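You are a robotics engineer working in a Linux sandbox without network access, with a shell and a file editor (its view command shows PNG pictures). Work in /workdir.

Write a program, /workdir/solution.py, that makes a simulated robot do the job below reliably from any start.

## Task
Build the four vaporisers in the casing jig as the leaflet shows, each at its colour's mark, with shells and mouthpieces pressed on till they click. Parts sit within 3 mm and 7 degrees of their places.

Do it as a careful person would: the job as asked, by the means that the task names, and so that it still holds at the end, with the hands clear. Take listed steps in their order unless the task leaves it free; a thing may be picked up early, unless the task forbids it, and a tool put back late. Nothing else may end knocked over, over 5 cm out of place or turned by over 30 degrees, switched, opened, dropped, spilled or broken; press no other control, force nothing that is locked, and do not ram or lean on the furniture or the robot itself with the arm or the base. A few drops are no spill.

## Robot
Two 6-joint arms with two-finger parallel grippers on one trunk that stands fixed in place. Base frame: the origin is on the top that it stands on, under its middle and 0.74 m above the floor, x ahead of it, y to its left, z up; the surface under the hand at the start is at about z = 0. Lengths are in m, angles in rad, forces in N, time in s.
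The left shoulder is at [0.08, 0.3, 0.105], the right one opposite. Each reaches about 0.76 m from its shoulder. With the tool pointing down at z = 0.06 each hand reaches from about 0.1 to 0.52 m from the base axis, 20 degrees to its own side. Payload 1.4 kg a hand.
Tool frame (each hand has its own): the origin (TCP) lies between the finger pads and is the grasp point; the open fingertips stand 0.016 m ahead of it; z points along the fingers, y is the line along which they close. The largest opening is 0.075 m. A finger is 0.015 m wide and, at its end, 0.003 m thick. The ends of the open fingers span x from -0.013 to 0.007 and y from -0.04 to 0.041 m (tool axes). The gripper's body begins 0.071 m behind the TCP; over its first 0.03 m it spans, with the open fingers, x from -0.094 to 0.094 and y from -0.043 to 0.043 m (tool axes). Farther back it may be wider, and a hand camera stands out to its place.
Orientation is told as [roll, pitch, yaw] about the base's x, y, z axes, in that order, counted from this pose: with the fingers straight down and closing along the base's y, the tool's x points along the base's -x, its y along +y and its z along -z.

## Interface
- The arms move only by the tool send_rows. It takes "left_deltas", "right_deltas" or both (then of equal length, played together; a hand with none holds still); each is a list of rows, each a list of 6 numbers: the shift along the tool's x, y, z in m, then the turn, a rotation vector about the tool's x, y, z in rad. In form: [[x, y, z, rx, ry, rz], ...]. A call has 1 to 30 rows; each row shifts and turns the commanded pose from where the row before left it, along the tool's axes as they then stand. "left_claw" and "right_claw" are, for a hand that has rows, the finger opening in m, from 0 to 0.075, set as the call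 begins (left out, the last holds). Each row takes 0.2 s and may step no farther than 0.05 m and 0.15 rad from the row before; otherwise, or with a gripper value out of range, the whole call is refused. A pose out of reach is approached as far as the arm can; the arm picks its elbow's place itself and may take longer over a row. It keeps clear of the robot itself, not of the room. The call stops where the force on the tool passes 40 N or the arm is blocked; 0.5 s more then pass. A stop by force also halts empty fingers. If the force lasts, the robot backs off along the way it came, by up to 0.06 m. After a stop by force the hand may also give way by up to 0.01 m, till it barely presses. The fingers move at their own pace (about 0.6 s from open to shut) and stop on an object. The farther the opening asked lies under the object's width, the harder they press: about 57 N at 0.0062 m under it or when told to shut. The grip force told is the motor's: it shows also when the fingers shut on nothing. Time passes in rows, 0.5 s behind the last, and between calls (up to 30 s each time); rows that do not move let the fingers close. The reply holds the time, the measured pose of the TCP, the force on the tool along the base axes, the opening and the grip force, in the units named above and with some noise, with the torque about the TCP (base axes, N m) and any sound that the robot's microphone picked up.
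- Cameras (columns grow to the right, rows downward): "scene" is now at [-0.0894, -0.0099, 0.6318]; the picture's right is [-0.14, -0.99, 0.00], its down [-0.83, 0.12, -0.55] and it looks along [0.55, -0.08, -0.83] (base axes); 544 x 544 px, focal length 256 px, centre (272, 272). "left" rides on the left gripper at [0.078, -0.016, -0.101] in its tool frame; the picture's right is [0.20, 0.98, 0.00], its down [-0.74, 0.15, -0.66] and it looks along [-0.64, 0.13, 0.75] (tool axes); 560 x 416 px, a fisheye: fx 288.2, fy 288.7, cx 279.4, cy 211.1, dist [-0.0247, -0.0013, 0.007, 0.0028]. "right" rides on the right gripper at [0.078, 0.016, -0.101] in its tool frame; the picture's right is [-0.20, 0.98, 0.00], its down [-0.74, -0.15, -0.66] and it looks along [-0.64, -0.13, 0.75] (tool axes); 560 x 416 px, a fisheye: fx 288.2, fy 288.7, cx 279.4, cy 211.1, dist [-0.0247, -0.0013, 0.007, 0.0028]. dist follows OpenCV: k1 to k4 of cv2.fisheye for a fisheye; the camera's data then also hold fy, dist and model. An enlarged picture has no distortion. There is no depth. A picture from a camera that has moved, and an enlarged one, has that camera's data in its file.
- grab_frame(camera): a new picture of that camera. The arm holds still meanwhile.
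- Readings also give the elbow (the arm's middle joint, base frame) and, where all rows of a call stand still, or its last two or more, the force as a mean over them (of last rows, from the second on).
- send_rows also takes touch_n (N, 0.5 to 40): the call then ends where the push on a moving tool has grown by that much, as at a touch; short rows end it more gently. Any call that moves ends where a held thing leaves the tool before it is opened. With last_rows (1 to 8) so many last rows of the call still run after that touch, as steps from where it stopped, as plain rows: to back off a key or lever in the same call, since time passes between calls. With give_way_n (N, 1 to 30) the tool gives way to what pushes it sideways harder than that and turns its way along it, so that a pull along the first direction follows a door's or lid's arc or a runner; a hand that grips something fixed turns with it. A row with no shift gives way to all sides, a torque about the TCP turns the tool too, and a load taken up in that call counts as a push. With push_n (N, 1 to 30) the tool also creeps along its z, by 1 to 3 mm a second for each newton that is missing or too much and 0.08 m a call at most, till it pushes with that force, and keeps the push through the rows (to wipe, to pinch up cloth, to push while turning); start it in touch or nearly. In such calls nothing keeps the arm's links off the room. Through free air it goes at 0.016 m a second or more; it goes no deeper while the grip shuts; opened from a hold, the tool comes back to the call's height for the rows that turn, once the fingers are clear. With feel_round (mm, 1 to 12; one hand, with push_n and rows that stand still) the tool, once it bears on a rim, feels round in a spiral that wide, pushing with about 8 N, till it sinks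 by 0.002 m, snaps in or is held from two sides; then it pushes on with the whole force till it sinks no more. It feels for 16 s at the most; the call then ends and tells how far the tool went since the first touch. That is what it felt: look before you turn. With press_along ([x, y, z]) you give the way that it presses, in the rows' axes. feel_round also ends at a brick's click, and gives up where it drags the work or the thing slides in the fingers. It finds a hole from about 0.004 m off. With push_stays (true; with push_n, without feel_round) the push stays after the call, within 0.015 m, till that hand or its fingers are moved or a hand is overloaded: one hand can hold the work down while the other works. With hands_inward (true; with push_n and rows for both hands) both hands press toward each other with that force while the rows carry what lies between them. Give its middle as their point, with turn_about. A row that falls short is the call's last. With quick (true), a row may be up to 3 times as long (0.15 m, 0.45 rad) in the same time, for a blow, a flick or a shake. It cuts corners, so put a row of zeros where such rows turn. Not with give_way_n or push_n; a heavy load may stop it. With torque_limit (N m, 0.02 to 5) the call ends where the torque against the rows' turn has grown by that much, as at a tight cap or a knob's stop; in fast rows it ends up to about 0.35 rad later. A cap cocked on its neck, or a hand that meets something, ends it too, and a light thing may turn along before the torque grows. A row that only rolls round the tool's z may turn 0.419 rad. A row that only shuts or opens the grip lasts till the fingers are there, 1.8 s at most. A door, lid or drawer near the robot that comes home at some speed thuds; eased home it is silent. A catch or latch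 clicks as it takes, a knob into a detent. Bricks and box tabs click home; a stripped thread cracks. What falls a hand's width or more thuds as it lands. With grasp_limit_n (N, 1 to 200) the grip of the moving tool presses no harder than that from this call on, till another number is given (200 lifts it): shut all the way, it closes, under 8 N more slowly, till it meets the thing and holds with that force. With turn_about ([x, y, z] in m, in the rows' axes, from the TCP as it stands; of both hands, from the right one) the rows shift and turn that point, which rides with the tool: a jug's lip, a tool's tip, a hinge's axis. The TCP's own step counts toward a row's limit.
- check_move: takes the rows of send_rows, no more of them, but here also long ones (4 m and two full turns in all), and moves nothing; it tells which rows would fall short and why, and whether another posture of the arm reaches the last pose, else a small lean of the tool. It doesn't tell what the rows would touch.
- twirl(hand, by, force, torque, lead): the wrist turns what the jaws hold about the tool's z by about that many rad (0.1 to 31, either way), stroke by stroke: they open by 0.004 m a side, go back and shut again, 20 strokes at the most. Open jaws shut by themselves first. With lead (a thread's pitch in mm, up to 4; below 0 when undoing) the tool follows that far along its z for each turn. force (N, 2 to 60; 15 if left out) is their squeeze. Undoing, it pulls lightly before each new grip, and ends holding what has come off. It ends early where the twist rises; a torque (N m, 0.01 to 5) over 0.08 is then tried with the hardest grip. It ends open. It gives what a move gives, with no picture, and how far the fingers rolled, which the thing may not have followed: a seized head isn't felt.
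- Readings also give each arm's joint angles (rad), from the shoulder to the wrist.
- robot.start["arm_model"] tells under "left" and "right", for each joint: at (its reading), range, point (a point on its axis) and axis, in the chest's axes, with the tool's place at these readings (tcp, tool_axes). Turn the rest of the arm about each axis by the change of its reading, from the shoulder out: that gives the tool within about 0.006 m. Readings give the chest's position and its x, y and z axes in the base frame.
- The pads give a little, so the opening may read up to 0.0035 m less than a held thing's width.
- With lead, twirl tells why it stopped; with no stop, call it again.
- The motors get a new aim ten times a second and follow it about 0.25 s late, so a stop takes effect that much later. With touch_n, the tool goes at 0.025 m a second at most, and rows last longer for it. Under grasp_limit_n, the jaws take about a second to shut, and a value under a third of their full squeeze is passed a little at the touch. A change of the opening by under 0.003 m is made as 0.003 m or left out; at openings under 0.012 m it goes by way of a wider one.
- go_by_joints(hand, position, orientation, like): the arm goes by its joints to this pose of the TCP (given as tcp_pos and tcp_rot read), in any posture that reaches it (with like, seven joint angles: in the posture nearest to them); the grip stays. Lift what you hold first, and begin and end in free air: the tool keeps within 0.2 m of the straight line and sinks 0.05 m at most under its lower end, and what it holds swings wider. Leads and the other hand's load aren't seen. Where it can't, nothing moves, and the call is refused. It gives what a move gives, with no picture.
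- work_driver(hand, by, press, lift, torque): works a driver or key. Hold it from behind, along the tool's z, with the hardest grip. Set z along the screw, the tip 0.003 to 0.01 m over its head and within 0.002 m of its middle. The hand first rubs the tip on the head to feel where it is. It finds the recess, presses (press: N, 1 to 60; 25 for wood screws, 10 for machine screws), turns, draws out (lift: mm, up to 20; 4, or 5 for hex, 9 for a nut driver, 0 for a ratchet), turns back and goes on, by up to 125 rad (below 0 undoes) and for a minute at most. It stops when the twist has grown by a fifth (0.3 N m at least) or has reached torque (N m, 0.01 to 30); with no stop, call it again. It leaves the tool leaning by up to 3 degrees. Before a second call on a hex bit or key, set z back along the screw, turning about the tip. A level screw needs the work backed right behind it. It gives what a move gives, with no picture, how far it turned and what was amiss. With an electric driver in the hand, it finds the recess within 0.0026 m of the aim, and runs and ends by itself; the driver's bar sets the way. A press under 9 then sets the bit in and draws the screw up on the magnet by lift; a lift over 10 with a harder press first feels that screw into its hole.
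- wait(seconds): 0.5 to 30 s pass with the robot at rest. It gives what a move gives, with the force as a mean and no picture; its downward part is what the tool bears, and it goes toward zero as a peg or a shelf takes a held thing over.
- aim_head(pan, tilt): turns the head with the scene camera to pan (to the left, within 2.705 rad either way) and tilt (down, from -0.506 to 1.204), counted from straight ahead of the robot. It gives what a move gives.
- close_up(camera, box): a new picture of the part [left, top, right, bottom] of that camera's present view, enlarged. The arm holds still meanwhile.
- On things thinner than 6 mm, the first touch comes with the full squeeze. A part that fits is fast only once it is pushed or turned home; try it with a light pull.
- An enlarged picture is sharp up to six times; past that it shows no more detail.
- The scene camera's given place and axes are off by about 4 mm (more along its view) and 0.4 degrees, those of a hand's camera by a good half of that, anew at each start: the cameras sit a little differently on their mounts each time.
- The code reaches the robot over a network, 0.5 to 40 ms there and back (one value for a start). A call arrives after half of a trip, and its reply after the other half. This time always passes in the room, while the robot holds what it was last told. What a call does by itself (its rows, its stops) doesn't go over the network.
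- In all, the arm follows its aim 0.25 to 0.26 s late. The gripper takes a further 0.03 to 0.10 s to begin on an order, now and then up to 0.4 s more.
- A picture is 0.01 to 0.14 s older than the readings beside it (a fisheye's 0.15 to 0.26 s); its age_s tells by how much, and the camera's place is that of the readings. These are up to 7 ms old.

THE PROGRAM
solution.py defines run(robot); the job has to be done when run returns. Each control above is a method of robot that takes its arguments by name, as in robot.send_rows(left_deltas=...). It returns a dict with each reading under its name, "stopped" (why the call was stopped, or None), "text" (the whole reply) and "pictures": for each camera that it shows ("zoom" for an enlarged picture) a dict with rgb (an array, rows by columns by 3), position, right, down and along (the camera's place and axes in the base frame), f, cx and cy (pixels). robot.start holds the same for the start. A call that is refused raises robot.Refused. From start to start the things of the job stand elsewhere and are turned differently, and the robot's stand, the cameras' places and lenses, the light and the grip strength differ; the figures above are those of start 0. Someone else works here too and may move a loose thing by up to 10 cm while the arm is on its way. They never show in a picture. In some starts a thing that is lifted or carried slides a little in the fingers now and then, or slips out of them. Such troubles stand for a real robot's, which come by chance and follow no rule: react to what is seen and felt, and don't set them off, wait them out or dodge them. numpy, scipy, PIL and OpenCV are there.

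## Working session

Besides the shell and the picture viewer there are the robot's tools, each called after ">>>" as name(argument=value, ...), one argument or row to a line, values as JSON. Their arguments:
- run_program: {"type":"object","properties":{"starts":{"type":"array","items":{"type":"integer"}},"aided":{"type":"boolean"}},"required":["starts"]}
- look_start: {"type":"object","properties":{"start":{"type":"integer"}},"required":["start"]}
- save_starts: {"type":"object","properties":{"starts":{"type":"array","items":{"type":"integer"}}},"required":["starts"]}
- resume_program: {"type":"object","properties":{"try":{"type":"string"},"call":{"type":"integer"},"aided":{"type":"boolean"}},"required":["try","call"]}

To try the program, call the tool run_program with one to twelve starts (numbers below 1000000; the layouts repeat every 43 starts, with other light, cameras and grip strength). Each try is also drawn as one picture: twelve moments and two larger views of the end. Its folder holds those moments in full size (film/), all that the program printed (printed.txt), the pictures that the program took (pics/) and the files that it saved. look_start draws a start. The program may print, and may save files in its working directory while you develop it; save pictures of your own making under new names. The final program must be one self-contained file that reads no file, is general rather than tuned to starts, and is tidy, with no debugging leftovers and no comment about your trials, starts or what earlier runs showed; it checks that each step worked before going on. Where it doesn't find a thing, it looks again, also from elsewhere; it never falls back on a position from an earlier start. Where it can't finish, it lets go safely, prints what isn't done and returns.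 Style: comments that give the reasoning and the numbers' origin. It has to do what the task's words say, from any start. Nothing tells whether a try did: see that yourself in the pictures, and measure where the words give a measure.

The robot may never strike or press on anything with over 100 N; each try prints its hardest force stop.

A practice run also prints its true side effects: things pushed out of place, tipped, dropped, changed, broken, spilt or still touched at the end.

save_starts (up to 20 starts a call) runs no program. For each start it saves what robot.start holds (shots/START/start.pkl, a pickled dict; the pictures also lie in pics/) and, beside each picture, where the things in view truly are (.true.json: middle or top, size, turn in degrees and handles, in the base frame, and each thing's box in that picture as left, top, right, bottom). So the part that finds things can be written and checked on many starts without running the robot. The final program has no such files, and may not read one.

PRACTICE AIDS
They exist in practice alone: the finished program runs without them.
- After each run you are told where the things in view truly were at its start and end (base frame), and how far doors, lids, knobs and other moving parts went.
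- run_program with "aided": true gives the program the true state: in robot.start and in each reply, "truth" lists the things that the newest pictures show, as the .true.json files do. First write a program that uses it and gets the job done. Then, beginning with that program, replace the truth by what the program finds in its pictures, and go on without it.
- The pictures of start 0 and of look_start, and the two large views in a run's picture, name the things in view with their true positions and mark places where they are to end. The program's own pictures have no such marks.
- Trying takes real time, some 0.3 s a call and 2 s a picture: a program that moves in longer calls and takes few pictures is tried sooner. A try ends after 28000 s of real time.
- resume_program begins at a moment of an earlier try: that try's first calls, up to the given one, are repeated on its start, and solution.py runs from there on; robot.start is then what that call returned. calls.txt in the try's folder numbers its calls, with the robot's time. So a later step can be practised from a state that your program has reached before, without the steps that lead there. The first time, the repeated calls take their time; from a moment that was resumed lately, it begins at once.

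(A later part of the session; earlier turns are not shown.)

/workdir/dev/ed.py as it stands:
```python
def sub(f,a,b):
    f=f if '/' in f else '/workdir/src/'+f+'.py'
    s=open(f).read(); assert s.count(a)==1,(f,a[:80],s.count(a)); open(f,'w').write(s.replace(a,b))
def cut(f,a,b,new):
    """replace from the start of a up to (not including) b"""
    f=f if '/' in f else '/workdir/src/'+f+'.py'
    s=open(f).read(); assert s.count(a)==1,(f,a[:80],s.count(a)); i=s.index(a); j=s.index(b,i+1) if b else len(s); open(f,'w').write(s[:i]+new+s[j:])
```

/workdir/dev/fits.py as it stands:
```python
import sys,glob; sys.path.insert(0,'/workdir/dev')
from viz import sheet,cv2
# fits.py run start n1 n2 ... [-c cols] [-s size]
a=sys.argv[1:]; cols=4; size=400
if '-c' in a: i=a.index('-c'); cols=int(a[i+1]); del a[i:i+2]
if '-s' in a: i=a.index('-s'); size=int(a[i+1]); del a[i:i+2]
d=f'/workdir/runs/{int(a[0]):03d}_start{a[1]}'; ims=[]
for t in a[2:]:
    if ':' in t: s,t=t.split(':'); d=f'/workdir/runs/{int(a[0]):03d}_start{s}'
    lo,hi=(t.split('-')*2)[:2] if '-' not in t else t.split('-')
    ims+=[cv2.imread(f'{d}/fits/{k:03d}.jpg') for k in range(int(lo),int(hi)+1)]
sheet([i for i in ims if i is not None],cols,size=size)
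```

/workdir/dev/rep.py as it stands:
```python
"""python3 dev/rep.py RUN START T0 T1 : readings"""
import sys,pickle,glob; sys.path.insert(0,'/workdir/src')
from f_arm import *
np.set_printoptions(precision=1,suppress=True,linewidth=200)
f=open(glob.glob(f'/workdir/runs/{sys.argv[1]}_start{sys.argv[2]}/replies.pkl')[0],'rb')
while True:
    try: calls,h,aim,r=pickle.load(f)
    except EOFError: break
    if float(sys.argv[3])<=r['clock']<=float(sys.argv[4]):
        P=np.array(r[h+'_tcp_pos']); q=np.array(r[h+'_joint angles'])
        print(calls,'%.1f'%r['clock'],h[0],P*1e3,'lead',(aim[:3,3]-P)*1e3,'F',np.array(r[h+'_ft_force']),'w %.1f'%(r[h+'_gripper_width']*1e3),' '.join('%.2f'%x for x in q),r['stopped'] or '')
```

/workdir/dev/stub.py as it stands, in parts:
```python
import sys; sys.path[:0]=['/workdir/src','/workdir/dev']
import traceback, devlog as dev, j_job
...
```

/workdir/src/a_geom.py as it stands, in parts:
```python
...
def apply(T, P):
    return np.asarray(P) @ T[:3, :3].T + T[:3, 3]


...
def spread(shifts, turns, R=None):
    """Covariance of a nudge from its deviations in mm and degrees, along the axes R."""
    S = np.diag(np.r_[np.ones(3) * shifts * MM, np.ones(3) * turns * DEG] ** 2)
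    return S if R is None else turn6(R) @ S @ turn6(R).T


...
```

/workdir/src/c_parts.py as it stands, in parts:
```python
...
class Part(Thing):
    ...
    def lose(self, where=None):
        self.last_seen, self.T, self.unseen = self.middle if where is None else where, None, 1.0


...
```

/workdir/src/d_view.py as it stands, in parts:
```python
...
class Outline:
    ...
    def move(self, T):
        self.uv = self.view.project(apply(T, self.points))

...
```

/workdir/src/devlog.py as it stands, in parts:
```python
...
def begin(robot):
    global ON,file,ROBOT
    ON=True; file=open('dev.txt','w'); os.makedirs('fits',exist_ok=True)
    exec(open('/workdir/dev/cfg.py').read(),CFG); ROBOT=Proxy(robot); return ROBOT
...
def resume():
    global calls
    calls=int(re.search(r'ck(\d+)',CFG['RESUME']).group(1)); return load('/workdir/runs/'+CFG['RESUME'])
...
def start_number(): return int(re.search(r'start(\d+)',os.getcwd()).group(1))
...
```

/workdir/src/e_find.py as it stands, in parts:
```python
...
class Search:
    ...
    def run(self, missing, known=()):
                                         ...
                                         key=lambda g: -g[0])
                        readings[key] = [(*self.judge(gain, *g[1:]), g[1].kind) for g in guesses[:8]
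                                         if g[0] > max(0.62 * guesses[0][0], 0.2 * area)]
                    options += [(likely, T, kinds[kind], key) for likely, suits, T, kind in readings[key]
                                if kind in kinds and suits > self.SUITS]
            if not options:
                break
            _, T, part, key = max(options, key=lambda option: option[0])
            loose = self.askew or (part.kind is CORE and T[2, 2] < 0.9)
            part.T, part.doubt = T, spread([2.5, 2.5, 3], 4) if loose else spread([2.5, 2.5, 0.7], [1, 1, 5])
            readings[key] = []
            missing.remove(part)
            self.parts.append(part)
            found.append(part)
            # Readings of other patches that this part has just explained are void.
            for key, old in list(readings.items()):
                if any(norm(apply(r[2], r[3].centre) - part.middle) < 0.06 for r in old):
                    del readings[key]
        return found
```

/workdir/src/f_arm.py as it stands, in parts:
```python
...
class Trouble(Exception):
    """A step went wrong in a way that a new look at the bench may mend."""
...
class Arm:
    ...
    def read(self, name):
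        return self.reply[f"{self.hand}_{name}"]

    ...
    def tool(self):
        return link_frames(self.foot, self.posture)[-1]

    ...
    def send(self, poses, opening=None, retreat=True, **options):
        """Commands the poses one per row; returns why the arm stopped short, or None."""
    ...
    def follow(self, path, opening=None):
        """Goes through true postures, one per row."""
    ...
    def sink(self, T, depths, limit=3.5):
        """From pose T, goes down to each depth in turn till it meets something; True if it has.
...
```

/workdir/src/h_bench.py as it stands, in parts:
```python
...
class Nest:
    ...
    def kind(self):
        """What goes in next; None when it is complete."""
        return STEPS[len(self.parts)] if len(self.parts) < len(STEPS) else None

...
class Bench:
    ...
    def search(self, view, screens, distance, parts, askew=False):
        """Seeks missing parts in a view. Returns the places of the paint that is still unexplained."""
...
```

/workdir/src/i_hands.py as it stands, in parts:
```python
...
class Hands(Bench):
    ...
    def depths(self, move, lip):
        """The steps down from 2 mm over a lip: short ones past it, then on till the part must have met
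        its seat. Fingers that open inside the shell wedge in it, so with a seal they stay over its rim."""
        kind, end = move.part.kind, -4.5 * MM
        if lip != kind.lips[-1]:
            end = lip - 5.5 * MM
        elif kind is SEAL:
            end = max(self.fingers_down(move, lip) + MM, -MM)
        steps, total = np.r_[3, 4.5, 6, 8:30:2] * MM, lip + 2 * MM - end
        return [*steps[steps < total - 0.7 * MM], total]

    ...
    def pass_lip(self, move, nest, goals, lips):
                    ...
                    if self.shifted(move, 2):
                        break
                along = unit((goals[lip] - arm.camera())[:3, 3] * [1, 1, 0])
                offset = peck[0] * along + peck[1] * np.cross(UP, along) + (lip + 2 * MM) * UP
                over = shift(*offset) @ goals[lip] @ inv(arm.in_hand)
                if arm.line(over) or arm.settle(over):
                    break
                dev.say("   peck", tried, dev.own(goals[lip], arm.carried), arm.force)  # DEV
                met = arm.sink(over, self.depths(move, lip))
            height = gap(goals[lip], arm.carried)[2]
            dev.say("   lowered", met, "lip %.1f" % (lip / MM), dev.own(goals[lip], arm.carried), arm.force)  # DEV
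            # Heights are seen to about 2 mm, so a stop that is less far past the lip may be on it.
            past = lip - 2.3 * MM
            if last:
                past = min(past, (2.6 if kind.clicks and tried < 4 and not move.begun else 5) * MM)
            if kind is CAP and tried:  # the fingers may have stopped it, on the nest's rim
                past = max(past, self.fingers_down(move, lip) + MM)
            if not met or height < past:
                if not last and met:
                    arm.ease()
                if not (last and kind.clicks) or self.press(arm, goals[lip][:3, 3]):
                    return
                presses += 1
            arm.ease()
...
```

View /tmp/m.png

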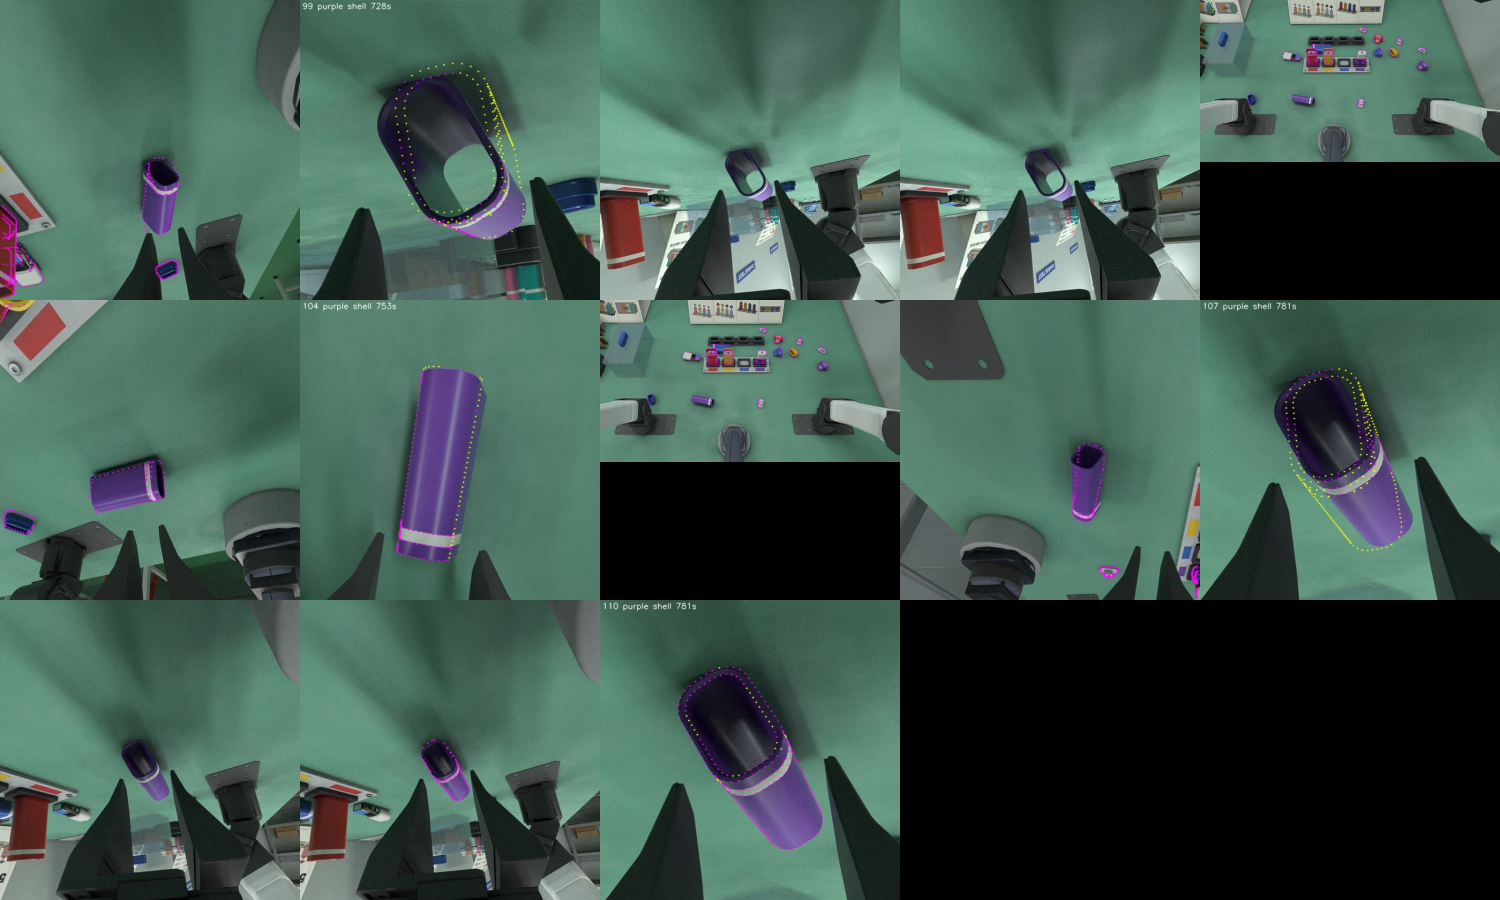

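```bash
cd /workdir; export OMP_NUM_THREADS=1 OPENBLAS_NUM_THREADS=1; awk '$1>=490 && $1<=516' runs/019_start9/dev.txt | cut -c1-170 | grep -v -E "CK|jig support|rack|leaflet|lid "; python3 dev/rep.py 019 9 500 516 | cut -c1-110; python3 dev/fits.py 019 9 68-71 -c 4 -s 380
```

```text
 497  823    band 0.01 0.74
 497  823    #67 yellow shell sup 1.00 n 298
 497  823    sharp 0.91 surprise 5.2 (1.7 -4.0 -0.5)mm (-1.1 -2.9 0.2)deg
 499  824    closing (0.8 0.6 0.5)mm (-0.3 0.3 -0.4)deg [0.  0.2 0. ]
 500  825    width 22.8 of 24.0 52.5 [ 0.43 -0.2   0.11]
 501  829    in hand (-1.3 -0.4 -0.6)mm (0.6 -0.2 -0.2)deg step (-1.3 -0.4 -0.6)mm (0.6 -0.2 -0.2)deg sharp 0.84
 501  829    #68 held sup 0.92 n 261
 501  829    carry 11 rows, top 205
 504  835    jig (0.4 0.1 -0.1)mm (0.0 0.0 0.0)deg sd (0.1 0.2 0.4)mm (0.2 0.2 0.0)deg
 504  835    in hand (-1.4 -0.4 -0.6)mm (0.7 -0.2 -0.1)deg step (-0.1 0.0 -0.0)mm (0.1 -0.1 0.1)deg sharp 0.82
 504  835    base (0.4 0.6 -0.3)mm (0.0 -0.4 -0.9)deg
 504  835    base (0.0 -0.4 0.5)mm (0.2 0.0 0.1)deg
 504  835    #69 aim sup 0.99 n 386 sup 0.98 n 247 sup 0.77 n 119 sup 0.91 n 119
 506  839    jig (-0.4 -0.6 0.1)mm (-0.0 0.0 -0.1)deg sd (0.1 0.2 0.4)mm (0.1 0.2 0.0)deg
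 506  839    in hand (-1.4 -0.4 -0.7)mm (0.6 -0.3 -0.3)deg step (0.0 -0.0 -0.1)mm (-0.1 -0.0 -0.1)deg sharp 0.79
 506  840    base (0.5 0.5 -0.4)mm (-0.0 -0.3 -0.9)deg
 506  840    base (0.1 -0.1 0.1)mm (0.1 0.0 0.1)deg
 506  840    #70 aim sup 0.99 n 366 sup 0.97 n 242 sup 0.83 n 67 sup 0.91 n 118
 508  841    peck 0 (-0.3 0.4 65.5)mm (-0.1 0.2 0.0)deg [-0.4  3.2 -0.8]
 509  843       sink 3.0 (0.3 0.8 -3.6)mm (0.3 0.2 0.0)deg [ 0.6 -1.6  0.4]
 510  844       sink 4.5 (0.2 0.5 -3.7)mm (0.3 0.2 -0.1)deg [ 1.1 -0.5 -0.2]
 510  845       sink 6.0 (0.2 0.4 -4.7)mm (0.1 -0.1 -0.0)deg [ 1.6 -2.1  3.7]
 510  845    lowered True lip 63.5 (-0.4 0.2 60.8)mm (0.1 0.1 -0.0)deg [ 1.6 -2.1  3.7]
 512  848    ! stopped in row 3 (left hand): the force on the tool changed by as much as was asked; the commanded pose now lies on the row's line, as far along as the too
 515  852 TROUBLE the yellow shell does not go home
 515  854 REPLAN yellow shell left cost 2.1 width 24 height 0 lean 12 via tilt 0 at [145. 115.]
 515  857    carry 9 rows, top 196
414 501.3 l [148.5 114.4  80.7] lead [-0.9 -0.7  2.2] F [ 0.1 -0.7 -0.8] w 22.8 1.15 -0.26 0.00 2.20 1.07 1.40
417 504.5 l [303.6  28.  160.5] lead [-1.9 -1.4  0.3] F [ 0.7 -0.1  0.3] w 22.8 0.85 0.36 0.00 1.25 1.37 1.44 
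419 506.4 l [303.   26.8 138.9] lead [-2.4 -1.9  2.2] F [ 1.7 -1.2  1.1] w 22.8 0.86 0.35 0.00 1.34 1.29 1.44 
421 507.5 l [302.3  25.4 138.8] lead [-2.8 -2.   2.3] F [-0.4  3.2 -0.8] w 22.8 0.86 0.35 0.00 1.34 1.29 1.44 
422 508.6 l [302.1  26.1 135.2] lead [-2.6 -2.7  2.9] F [ 0.6 -1.6  0.4] w 22.8 0.86 0.35 0.00 1.35 1.28 1.44 
423 509.5 l [302.   25.8 135.1] lead [-2.6 -2.5  1.5] F [ 1.1 -0.5 -0.2] w 22.8 0.86 0.35 0.00 1.35 1.28 1.44 
424 510.4 l [302.   25.6 134.1] lead [-2.6 -2.3  1. ] F [ 1.6 -2.1  3.7] w 22.8 0.86 0.34 0.00 1.37 1.26 1.44 
425 511.1 l [302.4  26.1 134.2] lead [-3.2 -2.5  2.2] F [-0.1 -1.5  0.2] w 22.8 0.86 0.34 0.00 1.37 1.26 1.44 
426 512.4 l [300.2  25.1 131.4] lead [ -2.5  -3.3 -44. ] F [ 0.1  0.1 -1.4] w 22.8 0.87 0.33 0.00 1.39 1.24 1.
427 513.1 l [299.2  24.9 133.2] lead [-1.8 -1.8  0.5] F [0.4 0.1 0. ] w 22.8 0.87 0.33 0.00 1.39 1.25 1.44 -0.
428 514.8 l [299.4  25.4 161.8] lead [-1.7 -2.  -0.7] F [-0.4  0.5 -1. ] w 22.8 0.87 0.35 0.00 1.25 1.37 1.44 
```

View /tmp/m.png

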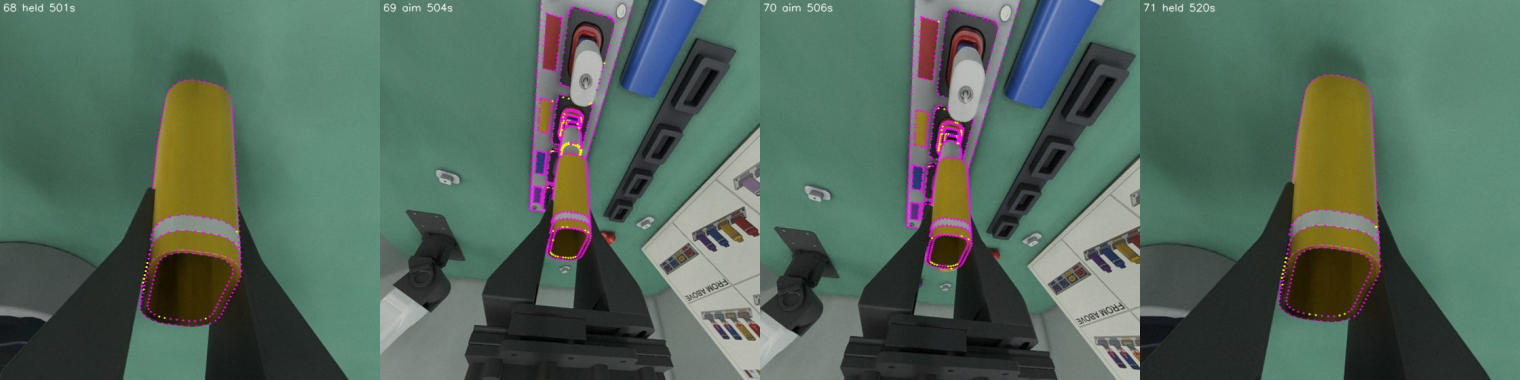

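```bash
cd /workdir; grep -h "lowered.*lip 63.5" runs/01[689]_start*/dev.txt | awk '{print $4,$9}' | sed 's/)mm//' | sort -k1,1 -k2n | awk '{printf "%s:%s ",substr($1,1,1),$2}'; echo; for l in 14.4 7.4 5.0 5.9 9.7; do echo lip $l; grep -h "lowered.*lip $l" runs/01[89]_start*/dev.txt | awk '{print $4,$9}' | sed 's/)mm//' | sort -k1,1 -k2n | awk '{printf "%s:%s ",substr($1,1,1),$2}'; echo; done
```

```text
F:56.9 F:57.1 F:57.5 F:57.7 F:57.8 F:57.8 F:57.8 F:57.9 F:58.0 F:58.2 F:58.2 F:58.2 F:58.3 F:58.3 F:58.4 F:58.5 F:58.5 F:58.6 F:58.6 F:58.6 F:58.7 F:58.7 F:58.8 F:58.8 F:58.9 F:59.0 F:59.3 F:59.4 F:59.4 F:59.8 F:59.9 F:60.1 T:59.2 T:59.6 T:59.8 T:60.8 
lip 14.4
T:-1.4 T:-0.9 T:-0.8 T:-0.7 T:-0.7 T:-0.7 T:-0.4 T:-0.4 T:-0.3 T:-0.3 T:-0.3 T:-0.3 T:-0.2 T:-0.2 T:-0.0 T:-0.0 T:0.0 T:0.1 T:0.1 T:0.1 T:0.1 T:0.1 T:0.1 T:0.2 T:0.2 T:0.3 T:0.3 T:0.3 T:0.5 T:1.2 T:14.1 T:14.4 
lip 7.4
T:-1.7 T:-1.6 T:-1.4 T:-1.3 T:-1.2 T:-1.1 T:-1.1 T:-1.0 T:-0.9 T:-0.9 T:-0.9 T:-0.8 T:-0.8 T:-0.7 T:-0.7 T:-0.7 T:-0.7 T:-0.7 T:-0.7 T:-0.6 T:-0.6 T:-0.6 T:-0.6 T:-0.4 T:-0.3 T:-0.2 T:-0.1 T:-0.1 T:0.2 T:3.8 T:4.2 T:4.4 T:4.5 T:4.8 T:5.0 T:5.3 T:5.3 T:5.9 T:6.2 T:6.3 
lip 5.0
T:-1.7 T:-0.8 T:-0.8 T:-0.8 T:-0.7 T:-0.7 T:-0.5 T:-0.5 T:-0.5 T:-0.4 T:-0.2 T:-0.1 T:-0.1 T:-0.1 T:-0.0 T:0.0 T:0.1 T:0.1 T:0.2 T:0.2 T:0.2 T:0.2 T:0.3 T:0.3 T:0.5 T:0.8 T:0.9 T:1.0 T:1.4 T:2.8 
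lip 5.9
T:-1.9 T:-0.6 T:-0.4 T:-0.4 T:-0.2 T:-0.2 T:-0.1 T:0.2 T:0.3 T:0.3 T:0.3 T:0.4 T:0.4 T:0.6 T:0.6 T:0.7 T:0.8 T:0.9 T:1.1 T:1.2 T:1.3 T:1.4 T:1.4 T:1.5 T:1.8 T:2.2 T:2.3 T:2.3 T:2.4 T:2.6 T:3.8 T:4.0 T:4.0 T:4.2 T:4.2 T:4.2 T:4.2 T:4.4 T:4.4 T:4.4 T:4.6 T:4.7 
lip 9.7
F:0.5 F:1.0 F:1.1 F:1.3 F:1.5 F:1.5 F:1.9 F:1.9 F:2.0 F:2.1 F:2.3 F:2.4 F:2.4 F:2.5 F:2.5 F:2.5 F:2.6 F:2.9 F:2.9 F:3.1 F:3.2 F:3.2 F:3.2 F:3.3 F:3.6 F:3.6 F:3.7 F:4.4 F:4.9 T:7.9 T:8.6 
```

```bash
cd /workdir; export OMP_NUM_THREADS=1 OPENBLAS_NUM_THREADS=1; cat > /tmp/e5.py <<'E'
import sys; sys.path.insert(0,'/workdir/dev')
from ed import *
sub('i_hands','end = lip - 5.5 * MM','end = lip - 7.5 * MM')
sub('i_hands','met = arm.sink(over, self.depths(move, lip))','met = arm.sink(over, self.depths(move, lip), 3.5 if last else 6)')
sub('i_hands','''            past = lip - 2.3 * MM
            if last:
                past = min(past, (2.6 if kind.clicks and tried < 4 and not move.begun else 5) * MM)
''','''            past = lip - 4 * MM
            if last:
                past = min(lip - 2.3 * MM, (2.6 if kind.clicks and tried < 4 and not move.begun else 5) * MM)
''')
sub('e_find','''            loose = self.askew or (part.kind is CORE and T[2, 2] < 0.9)
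            part.T, part.doubt = T, spread([2.5, 2.5, 3], 4) if loose else spread([2.5, 2.5, 0.7], [1, 1, 5])
''','''            loose = self.askew or abs(T[2, 2]) < 0.9  # on a rounded side it can rest at many angles
            part.T, part.doubt = T, spread([2.5, 2.5, 2], 5) if loose else spread([2.5, 2.5, 0.7], [1, 1, 5])
''')
E
python3 /tmp/e5.py; cat dev/stub.py dev/cfg.py; cat > dev/build.py <<'E'
"""build.py [out]: joins src/ into one file"""
import sys,glob,re,os,ast
out=sys.argv[1] if len(sys.argv)>1 else '/workdir/solution.py'
parts=[]
for f in sorted(glob.glob('/workdir/src/?_*.py')):
    parts.append(''.join(l for l in open(f) if not l.rstrip().endswith('# DEV')).strip('\n'))
text='\n\n\n'.join(parts)+'\n'
text=re.sub(r'\n{4,}','\n\n\n',text)
ast.parse(text); assert not re.search(r'\bdev\.|DEV',text)
open(out,'w').write(text); print(len(text.split('\n')),'lines; longest',max(map(len,text.split('\n'))))
E
python3 dev/build.py /tmp/sol.py && python3 -c "
import sys; sys.path.insert(0,'/tmp'); import sol"
```

```text
import sys; sys.path[:0]=['/workdir/src','/workdir/dev']
import traceback, devlog as dev, j_job
def run(robot):
    robot=dev.begin(robot)
    try:
        if dev.CFG.get('RESUME'): __import__(dev.CFG['EXPERIMENT']).run(*dev.resume())
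        elif dev.CFG.get('EXPERIMENT'): __import__(dev.CFG['EXPERIMENT']).run(robot)
        else: j_job.run(robot)
    except dev.OverTime: dev.say('OVER TIME'); print('over time')
    except Exception: dev.say(traceback.format_exc()); print(traceback.format_exc()[-600:])
LIMIT=3600
2619 lines; longest 137
```

```bash
cd /workdir; cat > dev/stub.py <<'E'
import sys; sys.path[:0]=['/workdir/src','/workdir/dev']
import traceback, devlog as dev, j_job
def force_drops(chances):
    """practice: let go of parts in mid-carry, to exercise the recovery"""
    import numpy as np
    rng=np.random.default_rng(dev.start_number()); follow=j_job.Arm.follow; left=dict(chances)
    def dropping(arm,path,opening=None):
        if arm.held and len(path)>6 and left.get(arm.held.kind.name,0)>0 and rng.random()<0.5:
            left[arm.held.kind.name]-=1; k=int(rng.integers(2,len(path)-2)); follow(arm,path[:k])
            part,arm.held=arm.held,None; arm.send([arm.aim,arm.aim],arm.read('gripper_width')+0.012)
            part.lose(j_job.apply(arm.tool@arm.in_hand,part.shape.centre)); dev.say('FORCED DROP',part.last_seen)
            raise j_job.Trouble(f'the {part.name} was dropped on purpose')
        follow(arm,path,opening)
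    j_job.Arm.follow=dropping
def run(robot):
    robot=dev.begin(robot)
    try:
        if dev.start_number() in dev.CFG.get('DROPS',{}): force_drops(dev.CFG['DROPS'][dev.start_number()])
        if dev.CFG.get('RESUME'): __import__(dev.CFG['EXPERIMENT']).run(*dev.resume())
        elif dev.CFG.get('EXPERIMENT'): __import__(dev.CFG['EXPERIMENT']).run(robot)
        else: j_job.run(robot)
    except dev.OverTime: dev.say('OVER TIME'); print('over time')
    except Exception: dev.say(traceback.format_exc()); print(traceback.format_exc()[-600:])
E
cp dev/stub.py solution.py; cat > dev/cfg.py <<'E'
LIMIT=6000
DROPS={5:{'end cap':2,'top seal':3},6:{'end cap':2,'top seal':2,'core':1}}
E
cp -r src hist/src_$(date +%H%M); export OMP_NUM_THREADS=1 OPENBLAS_NUM_THREADS=1; sed -i "s/^for k in STEPS: t=time.*/for k in STEPS: grips_of(k)/" dev/plantest.py; (timeout 500 python3 dev/plantest.py 5 6 > /tmp/p1.txt 2>&1 & timeout 500 python3 dev/plantest.py 7 10 > /tmp/p2.txt 2>&1; wait); cat /tmp/p1.txt /tmp/p2.txt; df -h /workdir | tail -1
```

```text
start 5 [ 0.3  -0.21]
   end c r0.9 w38 a6 | l1.6 w38 a6>t0>r-0.0 w24 a12 | r0.0 w24 a12 | r-0.1 w24 a6
   core r0.0 w18 a12 | l1.9 w18 a18>t0>r0.0 w18 a12 | r6.2 w32 a84>t86>l2.9 w32 a42>t0>r0.0 w18 a12 | r0.0 w18 a12
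   shell r5.9 w38 a114>t90>l2.5 w38 a54>t0>r0.4 w24 a12 | r3.6 w38 a60>t0>r0.7 w24 a18 | r0.6 w38 a12 | r2.7 w38 a54>t0>r0.7 w38 a12
   top s none | r1.6 w10 a12 | r1.5 w10 a0 | r1.5 w10 a0
   mouth r3.6 w38 a60>t24>r0.2 w10 a12 | r6.2 w38 a120>t111>r3.7 w38 a60>t24>r0.2 w10 a12 | r0.4 w10 a12 | r5.0 w38 a72>t24>r0.7 w38 a12
   time 87
start 6 [0.25 0.04]
   end c l0.5 w38 a0 | l0.4 w24 a6 | l0.6 w38 a6 | r-0.0 w24 a6
   core l0.0 w18 a6 | r2.9 w32 a66>t0>r0.0 w18 a12 | r0.4 w18 a6 | r3.5 w32 a54>t0>r0.0 w18 a12
   shell l6.4 w38 a90>t90>l2.9 w38 a60>t0>l0.5 w24 a12 | l2.7 w38 a72>t0>l0.3 w24 a12 | l7.8 w38 a102>t90>l2.5 w38 a48>t0>l0.4 w24 a12 | l5.4 w38 a102>t90>r2.5 w38 a54>t0>r0.3 w24 a12
   top s r2.0 w10 a18 | r1.7 w10 a12 | r1.6 w10 a12 | r2.7 w10 a6
   mouth l4.1 w38 a60>t24>l0.1 w10 a12 | r0.6 w10 a12 | l6.2 w38 a132>t111>r4.7 w38 a60>t24>r0.3 w10 a12 | r4.1 w38 a72>t24>r0.1 w10 a12
   time 133

start 7 [0.3  0.09]
   end c l-0.2 w24 a0 | l0.3 w38 a0 | l1.4 w24 a12 | l0.3 w24 a18
   core l0.3 w18 a12 | l0.0 w18 a12 | l0.0 w18 a12 | l3.3 w32 a54>t0>r0.2 w18 a6
   shell l2.7 w38 a48>t0>l0.6 w24 a12 | l5.3 w38 a96>t90>l2.7 w38 a66>t0>l0.4 w24 a12 | l5.3 w38 a84>t90>l4.3 w38 a54>t0>l0.5 w24 a12 | l5.6 w38 a108>t90>l2.9 w38 a66>t0>l0.7 w24 a12
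   top s r3.0 w10 a18>t0>l1.4 w10 a6 | l2.0 w10 a0 | l1.5 w10 a12 | r1.5 w10 a12
   mouth r6.4 w38 a72>t111>r3.6 w38 a60>t24>l0.3 w10 a12 | r2.3 w24 a18 | l3.9 w38 a60>t24>l0.3 w10 a12 | l3.8 w38 a60>t24>r0.3 w10 a12
   time 104
start 10 [0.3  0.04]
   end c l0.3 w38 a0 | r0.1 w24 a6 | l0.9 w38 a12 | l-0.2 w24 a6
   core r0.2 w18 a18 | l0.9 w32 a24 | r3.8 w32 a72>t69>l0.0 w18 a12 | l0.7 w18 a12
   shell l3.9 w38 a60>t0>l0.5 w24 a12 | l2.6 w38 a42>t0>l0.4 w24 a12 | l2.8 w38 a48>t0>l0.7 w24 a12 | l2.9 w38 a72>t0>r0.5 w24 a12
   top s l1.7 w16 a6 | l1.5 w10 a6 | l1.5 w10 a12 | r1.5 w10 a12
   mouth r6.1 w38 a102>t111>r3.5 w38 a60>t24>l0.2 w10 a12 | r6.3 w38 a120>t111>r3.7 w38 a60>t24>l0.2 w10 a12 | l8.1 w38 a120>t111>l6.2 w38 a60>t24>l0.3 w10 a12 | r0.2 w10 a12
   time 92
/dev/vda        252G  8.2G   74G  11% /
```

>>> run_program(
  starts=[9,4,5,6,7,8],
  aided=true,
)

```text
start 9: the program ran to its end; ended at 1627 s after 1054 calls; force stops 0; side effects: none; picture: runs/021_start9/film.png
truly, at the start (base frame, m): red end cap middle [0.183, 0.036, 0.009], turned -170.0 degrees; padded core middle [0.224, -0.052, 0.04], turned -71.0 degrees; top seal middle [0.481, -0.13, 0.007], turned 66.0 degrees; yellow end cap middle [0.187, 0.168, 0.009], turned 177.0 degrees; padded core middle [0.476, -0.06, 0.04], turned -108.0 degrees; top seal middle [0.415, -0.284, 0.007], turned -23.0 degrees; blue end cap middle [0.148, 0.299, 0.009], turned 21.0 degrees; padded core middle [0.241, -0.191, 0.04], turned 15.0 degrees; top seal middle [0.134, -0.097, 0.007], turned 169.0 degrees; purple end cap middle [0.087, -0.014, 0.009], turned -165.0 degrees; padded core middle [0.332, 0.175, 0.009], turned 171.0 degrees; top seal middle [0.367, -0.37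, 0.007], turned 55.0 degrees; red shell middle [0.424, 0.22, 0.012], turned 2.0 degrees; red mouthpiece middle [0.421, -0.191, 0.01], turned -111.0 degrees; yellow shell middle [0.246, 0.294, 0.012], turned 9.0 degrees; yellow mouthpiece middle [0.354, -0.251, 0.01], turned 28.0 degrees
truly, at the end (base frame, m): red end cap middle [0.303, 0.083, 0.015], turned 90.0 degrees; padded core middle [0.304, 0.084, 0.049], turned -90.0 degrees; top seal middle [0.304, 0.021, 0.087], turned 90.0 degrees; yellow end cap middle [0.303, 0.021, 0.015], turned 90.0 degrees; padded core middle [0.304, 0.021, 0.049], turned -89.0 degrees; top seal middle [0.303, -0.041, 0.087], turned 90.0 degrees; blue end cap middle [0.303, -0.041, 0.015], turned 90.0 degrees; padded core middle [0.303, -0.042, 0.049], turned -90.0 degrees; top seal middle [0.304, 0.083, 0.087], turned 91.0 degrees; purple end cap middle [0.303, -0.103, 0.015], turned 90.0 degrees; padded core middle [0.303, -0.104, 0.049], turned -90.0 degrees; top seal middle [0.303, -0.103, 0.087], turned 90.0 degrees; red shell middle [0.303, 0.083, 0.053], turned 90.0 degrees; red mouthpiece middle [0.303, 0.083, 0.1], turned -89.0 degrees; yellow shell middle [0.303, 0.021, 0.053], turned -90.0 degrees; yellow mouthpiece middle [0.303, 0.021, 0.1], turned 91.0 degrees
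Looking again: no end cap that is still needed can be gripped.
All four vaporisers are built.

start 4: the program ran to its end; ended at 1436 s after 1031 calls; force stops 0; side effects: none; picture: runs/021_start4/film.png
truly, at the start (base frame, m): red end cap middle [0.144, -0.04, 0.009], turned 178.0 degrees; padded core middle [0.477, 0.023, 0.04], turned -37.0 degrees; top seal middle [0.321, -0.357, 0.007], turned -53.0 degrees; yellow end cap middle [0.16, -0.132, 0.009], turned 17.0 degrees; padded core middle [0.125, 0.008, 0.04], turned -31.0 degrees; top seal middle [0.525, -0.291, 0.007], turned 86.0 degrees; blue end cap middle [0.205, 0.002, 0.009], turned -55.0 degrees; padded core middle [0.278, -0.191, 0.04], turned -155.0 degrees; top seal middle [0.483, -0.085, 0.007], turned -55.0 degrees; purple end cap middle [0.192, 0.361, 0.009], turned 137.0 degrees; padded core middle [0.471, -0.208, 0.04], turned -46.0 degrees; top seal middle [0.296, -0.236, 0.007], turned 176.0 degrees; red shell middle [0.475, 0.101, 0.012], turned -93.0 degrees; red mouthpiece middle [0.384, -0.179, 0.01], turned 82.0 degrees; yellow shell middle [0.266, 0.211, 0.012], turned -80.0 degrees; yellow mouthpiece middle [0.477, -0.328, 0.01], turned 71.0 degrees
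truly, at the end (base frame, m): red end cap middle [0.303, 0.083, 0.015], turned 91.0 degrees; yellow end cap middle [0.303, 0.021, 0.015], turned 90.0 degrees; padded core middle [0.303, 0.084, 0.049], turned -88.0 degrees; top seal middle [0.304, -0.041, 0.087], turned 88.0 degrees; blue end cap middle [0.303, -0.041, 0.015], turned -90.0 degrees; padded core middle [0.303, -0.041, 0.049], turned -91.0 degrees; top seal middle [0.303, -0.104, 0.087], turned -90.0 degrees; purple end cap middle [0.303, -0.103, 0.015], turned 90.0 degrees; padded core middle [0.303, -0.104, 0.049], turned -89.0 degrees; red shell middle [0.303, 0.083, 0.053], turned -88.0 degrees; red mouthpiece middle [0.303, 0.083, 0.1], turned 92.0 degrees; yellow shell middle [0.303, 0.021, 0.053], turned -90.0 degrees; yellow mouthpiece middle [0.303, 0.021, 0.1], turned 90.0 degrees; blue shell middle [0.303, -0.041, 0.053], turned -90.0 degrees; blue mouthpiece middle [0.303, -0.041, 0.1], turned -91.0 degrees; purple shell middle [0.303, -0.103, 0.053], turned -90.0 degrees
All four vaporisers are built.

start 5: the program ran to its end; ended at 1941 s after 1488 calls; force stops 0; side effects: none; picture: runs/021_start5/film.png
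truly, at the start (base frame, m): red end cap middle [0.087, 0.09, 0.009], turned 35.0 degrees; padded core middle [0.269, -0.09, 0.046], turned 172.0 degrees; top seal middle [0.364, -0.206, 0.007], turned 87.0 degrees; yellow end cap middle [0.47, 0.121, 0.009], turned 6.0 degrees; padded core middle [0.409, 0.0, 0.04], turned 135.0 degrees; top seal middle [0.111, -0.414, 0.007], turned 158.0 degrees; blue end cap middle [0.114, -0.089, 0.009], turned 120.0 degrees; padded core middle [0.158, -0.222, 0.009], turned 94.0 degrees; top seal middle [0.299, -0.545, 0.007], turned -32.0 degrees; purple end cap middle [0.201, -0.11, 0.009], turned -99.0 degrees; padded core middle [0.37, -0.278, 0.04], turned 91.0 degrees; top seal middle [0.205, -0.396, 0.007], turned -8.0 degrees; red shell middle [0.475, -0.088, 0.012], turned 39.0 degrees; red mouthpiece middle [0.477, -0.396, 0.01], turned -54.0 degrees; yellow shell middle [0.32, 0.026, 0.012], turned -17.0 degrees; yellow mouthpiece middle [0.399, -0.567, 0.01], turned 113.0 degrees
truly, at the end (base frame, m): red end cap middle [0.303, -0.117, 0.015], turned -90.0 degrees; padded core middle [0.303, -0.117, 0.049], turned -90.0 degrees; top seal middle [0.303, -0.117, 0.087], turned 90.0 degrees; top seal middle [0.303, -0.179, 0.087], turned -94.0 degrees; blue end cap middle [0.303, -0.241, 0.015], turned 90.0 degrees; padded core middle [0.303, -0.303, 0.049], turned -90.0 degrees; top seal middle [0.303, -0.303, 0.087], turned -90.0 degrees; purple end cap middle [0.303, -0.303, 0.015], turned 90.0 degrees; padded core middle [0.303, -0.18, 0.049], turned -92.0 degrees; top seal middle [0.303, -0.24, 0.087], turned 90.0 degrees; red shell middle [0.303, -0.117, 0.053], turned -90.0 degrees; red mouthpiece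 middle [0.303, -0.117, 0.1], turned 89.0 degrees; yellow shell middle [0.303, -0.179, 0.053], turned -92.0 degrees; yellow mouthpiece middle [0.303, -0.179, 0.1], turned 86.0 degrees; blue shell middle [0.303, -0.241, 0.053], turned -90.0 degrees; blue mouthpiece middle [0.303, -0.241, 0.1], turned 90.0 degrees
Looking again: the purple end cap slipped out of the right hand.
Looking again: the red end cap was dropped on purpose.
Looking again: the yellow end cap was dropped on purpose.
Looking again: the purple shell slipped out of the right hand.
Looking again: the red end cap is not where it was seen.
Looking again: the top seal was dropped on purpose.
Looking again: the top seal was dropped on purpose.
Looking again: the top seal was dropped on purpose.
Looking again: the purple mouthpiece slipped out of the right hand.
Looking again: the purple mouthpiece does not go home.
All four vaporisers are built.

start 6: the program ran to its end; ended at 2408 s after 1508 calls; force stops 0; side effects: none; picture: runs/021_start6/film.png
truly, at the start (base frame, m): red end cap middle [0.163, 0.208, 0.009], turned -56.0 degrees; padded core middle [0.159, 0.116, 0.009], turned -71.0 degrees; top seal middle [0.302, -0.189, 0.007], turned 53.0 degrees; yellow end cap middle [0.098, 0.145, 0.009], turned -92.0 degrees; padded core middle [0.406, -0.15, 0.009], turned -153.0 degrees; top seal middle [-0.001, -0.194, 0.007], turned -3.0 degrees; blue end cap middle [0.304, 0.353, 0.009], turned 66.0 degrees; padded core middle [0.238, -0.359, 0.04], turned 49.0 degrees; top seal middle [0.457, -0.26, 0.007], turned -141.0 degrees; purple end cap middle [0.152, 0.049, 0.009], turned 95.0 degrees; padded core middle [0.124, 0.0, 0.04], turned -7.0 degrees; top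 seal middle [0.121, -0.137, 0.007], turned -177.0 degrees; red shell middle [0.402, 0.19, 0.012], turned 26.0 degrees; red mouthpiece middle [0.367, -0.148, 0.01], turned 144.0 degrees; yellow shell middle [0.284, 0.256, 0.012], turned 96.0 degrees; yellow mouthpiece middle [0.283, -0.285, 0.015], turned -124.0 degrees
truly, at the end (base frame, m): red end cap middle [0.253, 0.133, 0.015], turned -90.0 degrees; padded core middle [0.254, -0.053, 0.049], turned -90.0 degrees; top seal middle [0.253, 0.01, 0.087], turned -90.0 degrees; yellow end cap middle [0.253, 0.071, 0.015], turned -91.0 degrees; padded core middle [0.253, 0.01, 0.049], turned -90.0 degrees; top seal middle [-0.001, -0.196, 0.007], turned -47.0 degrees; blue end cap middle [0.253, 0.009, 0.015], turned 91.0 degrees; top seal middle [0.253, 0.071, 0.087], turned -91.0 degrees; purple end cap middle [0.253, -0.053, 0.015], turned 90.0 degrees; padded core middle [0.253, 0.133, 0.049], turned -90.0 degrees; red shell middle [0.253, 0.133, 0.053], turned 90.0 degrees; red mouthpiece middle [0.253, 0.133, 0.1], turned 91.0 degrees; yellow shell middle [0.253, 0.071, 0.053], turned 89.0 degrees; yellow mouthpiece middle [0.253, 0.071, 0.1], turned -91.0 degrees; blue shell middle [0.253, 0.009, 0.053], turned 91.0 degrees; blue mouthpiece middle [0.253, 0.009, 0.1], turned 92.0 degrees
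Looking again: the blue end cap was dropped on purpose.
Looking again: the red end cap was dropped on purpose.
Looking again: the core was dropped on purpose.
Looking again: the red shell does not go home.
Looking again: the core is not where it was seen.
Looking again: the top seal was dropped on purpose.
Looking again: the top seal was dropped on purpose.
Looking again: the fingers missed the top seal.
Looking again: the fingers missed the top seal.
Looking again: no top seal that is still needed can be gripped.
Looking again: no top seal that is still needed can be gripped.
Looking again: no top seal that is still needed can be gripped.
Looking again: no top seal that is still needed can be gripped.
Looking again: the yellow mouthpiece does not go home.
Not done: purple from its top seal on.

start 7: the program ran to its end; ended at 1441 s after 1053 calls; force stops 1, the hardest at 41 N; side effects: none; picture: runs/021_start7/film.png
truly, at the start (base frame, m): red end cap middle [0.209, 0.17, 0.009], turned -178.0 degrees; padded core middle [0.196, 0.115, 0.04], turned -57.0 degrees; top seal middle [0.116, -0.16, 0.007], turned 177.0 degrees; yellow end cap middle [0.288, 0.408, 0.009], turned 44.0 degrees; padded core middle [0.214, 0.076, 0.009], turned 89.0 degrees; top seal middle [0.419, -0.077, 0.007], turned -116.0 degrees; blue end cap middle [0.167, 0.293, 0.009], turned 78.0 degrees; padded core middle [0.17, -0.088, 0.04], turned -169.0 degrees; top seal middle [0.196, -0.148, 0.007], turned 83.0 degrees; purple end cap middle [0.186, -0.016, 0.009], turned 45.0 degrees; padded core middle [0.182, 0.043, 0.04], turned 3.0 degrees; top seal middle [0.433, -0.136, 0.007], turned 173.0 degrees; red shell middle [0.423, 0.267, 0.012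], turned -84.0 degrees; red mouthpiece middle [0.467, -0.086, 0.01], turned -62.0 degrees; yellow shell middle [0.373, 0.371, 0.012], turned -178.0 degrees; yellow mouthpiece middle [0.425, -0.203, 0.015], turned -85.0 degrees
truly, at the end (base frame, m): red end cap middle [0.303, 0.183, 0.015], turned 91.0 degrees; padded core middle [0.303, 0.121, 0.049], turned -89.0 degrees; top seal middle [0.303, 0.183, 0.087], turned 92.0 degrees; padded core middle [0.303, -0.003, 0.049], turned -91.0 degrees; top seal middle [0.303, 0.06, 0.087], turned -90.0 degrees; padded core middle [0.303, 0.06, 0.049], turned -90.0 degrees; top seal middle [0.303, -0.003, 0.087], turned 87.0 degrees; purple end cap middle [0.303, -0.003, 0.015], turned 89.0 degrees; padded core middle [0.303, 0.184, 0.049], turned -90.0 degrees; top seal middle [0.303, 0.121, 0.087], turned -89.0 degrees; red shell middle [0.303, 0.183, 0.053], turned -89.0 degrees; red mouthpiece middle [0.303, 0.183, 0.1], turned -88.0 degrees; yellow shell middle [0.303, 0.121, 0.053], turned -89.0 degrees; yellow mouthpiece middle [0.303, 0.121, 0.1], turned -88.0 degrees; blue shell middle [0.303, 0.059, 0.053], turned -90.0 degrees; blue mouthpiece middle [0.303, 0.059, 0.1], turned -89.0 degrees
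Looking again: the top seal is not where it was seen.
Looking again: the yellow mouthpiece does not go home.
All four vaporisers are built.

start 8: the program ran to its end; ended at 1774 s after 1238 calls; force stops 3, the hardest at 48 N; side effects: none; picture: runs/021_start8/film.png
truly, at the start (base frame, m): red end cap middle [0.183, 0.168, 0.009], turned -37.0 degrees; padded core middle [0.136, 0.035, 0.04], turned 28.0 degrees; top seal middle [0.263, -0.283, 0.007], turned -50.0 degrees; yellow end cap middle [0.359, -0.16, 0.009], turned 169.0 degrees; padded core middle [0.156, 0.093, 0.04], turned -23.0 degrees; top seal middle [0.149, -0.024, 0.007], turned 51.0 degrees; blue end cap middle [0.285, 0.171, 0.009], turned -14.0 degrees; padded core middle [0.244, 0.081, 0.04], turned 99.0 degrees; top seal middle [0.355, 0.069, 0.007], turned 180.0 degrees; purple end cap middle [0.145, -0.081, 0.009], turned -39.0 degrees; padded core middle [0.078, -0.159, 0.04], turned 126.0 degrees; top seal middle [0.132, -0.132, 0.007], turned -16.0 degrees; red shell middle [0.36, 0.126, 0.037], turned -74.0 degrees; red mouthpiece middle [0.444, -0.234, 0.01], turned -162.0 degrees; yellow shell middle [0.276, 0.239, 0.037], turned -85.0 degrees; yellow mouthpiece middle [0.422, -0.401, 0.01], turned -174.0 degrees
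truly, at the end (base frame, m): red end cap middle [0.303, 0.083, 0.015], turned -88.0 degrees; padded core middle [0.303, 0.021, 0.049], turned -88.0 degrees; top seal middle [0.303, 0.021, 0.087], turned 93.0 degrees; yellow end cap middle [0.303, 0.021, 0.015], turned -89.0 degrees; padded core middle [0.303, 0.084, 0.049], turned -88.0 degrees; top seal middle [0.265, -0.279, 0.011], turned 120.0 degrees; blue end cap middle [0.329, -0.243, 0.012], turned -60.0 degrees; padded core middle [0.303, -0.103, 0.049], turned -90.0 degrees; top seal middle [0.303, 0.084, 0.087], turned 94.0 degrees; purple end cap middle [0.303, -0.103, 0.015], turned 90.0 degrees; top seal middle [0.303, -0.103, 0.087], turned 88.0 degrees; red shell middle [0.303, 0.083, 0.053], turned -88.0 degrees; red mouthpiece middle [0.303, 0.083, 0.1], turned -88.0 degrees; yellow shell middle [0.303, 0.021, 0.053], turned -88.0 degrees; yellow mouthpiece middle [0.303, 0.021, 0.1], turned 92.0 degrees; blue shell middle [0.296, -0.261, 0.012], turned -60.0 degrees
Looking again: the blue shell is no longer in its place.
Looking again: the right arm stopped on its way: stopped in row 11 (right hand): the force on the tool passed its limit at 48 N (the readings are from after the stop); the commanded pose is now the measured one.
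Looking again: the right arm stopped on its way: stopped in row 2 (right hand): the force on the tool passed its limit at 46 N (the readings are from after the stop); the commanded pose is now the measured one.
Looking again: the right arm stopped on its way: stopped in row 2 (right hand): the force on the tool passed its limit at 44 N (the readings are from after the stop); the commanded pose is now the measured one.
Looking again: no end cap that is still needed can be found.
Looking again: no free way for the left arm.
Looking again: no end cap that is still needed can be found.
Looking again: the blue end cap is not where it was seen.
Looking again: no end cap that is still needed can be found.
Not done: blue from its end cap on.
```

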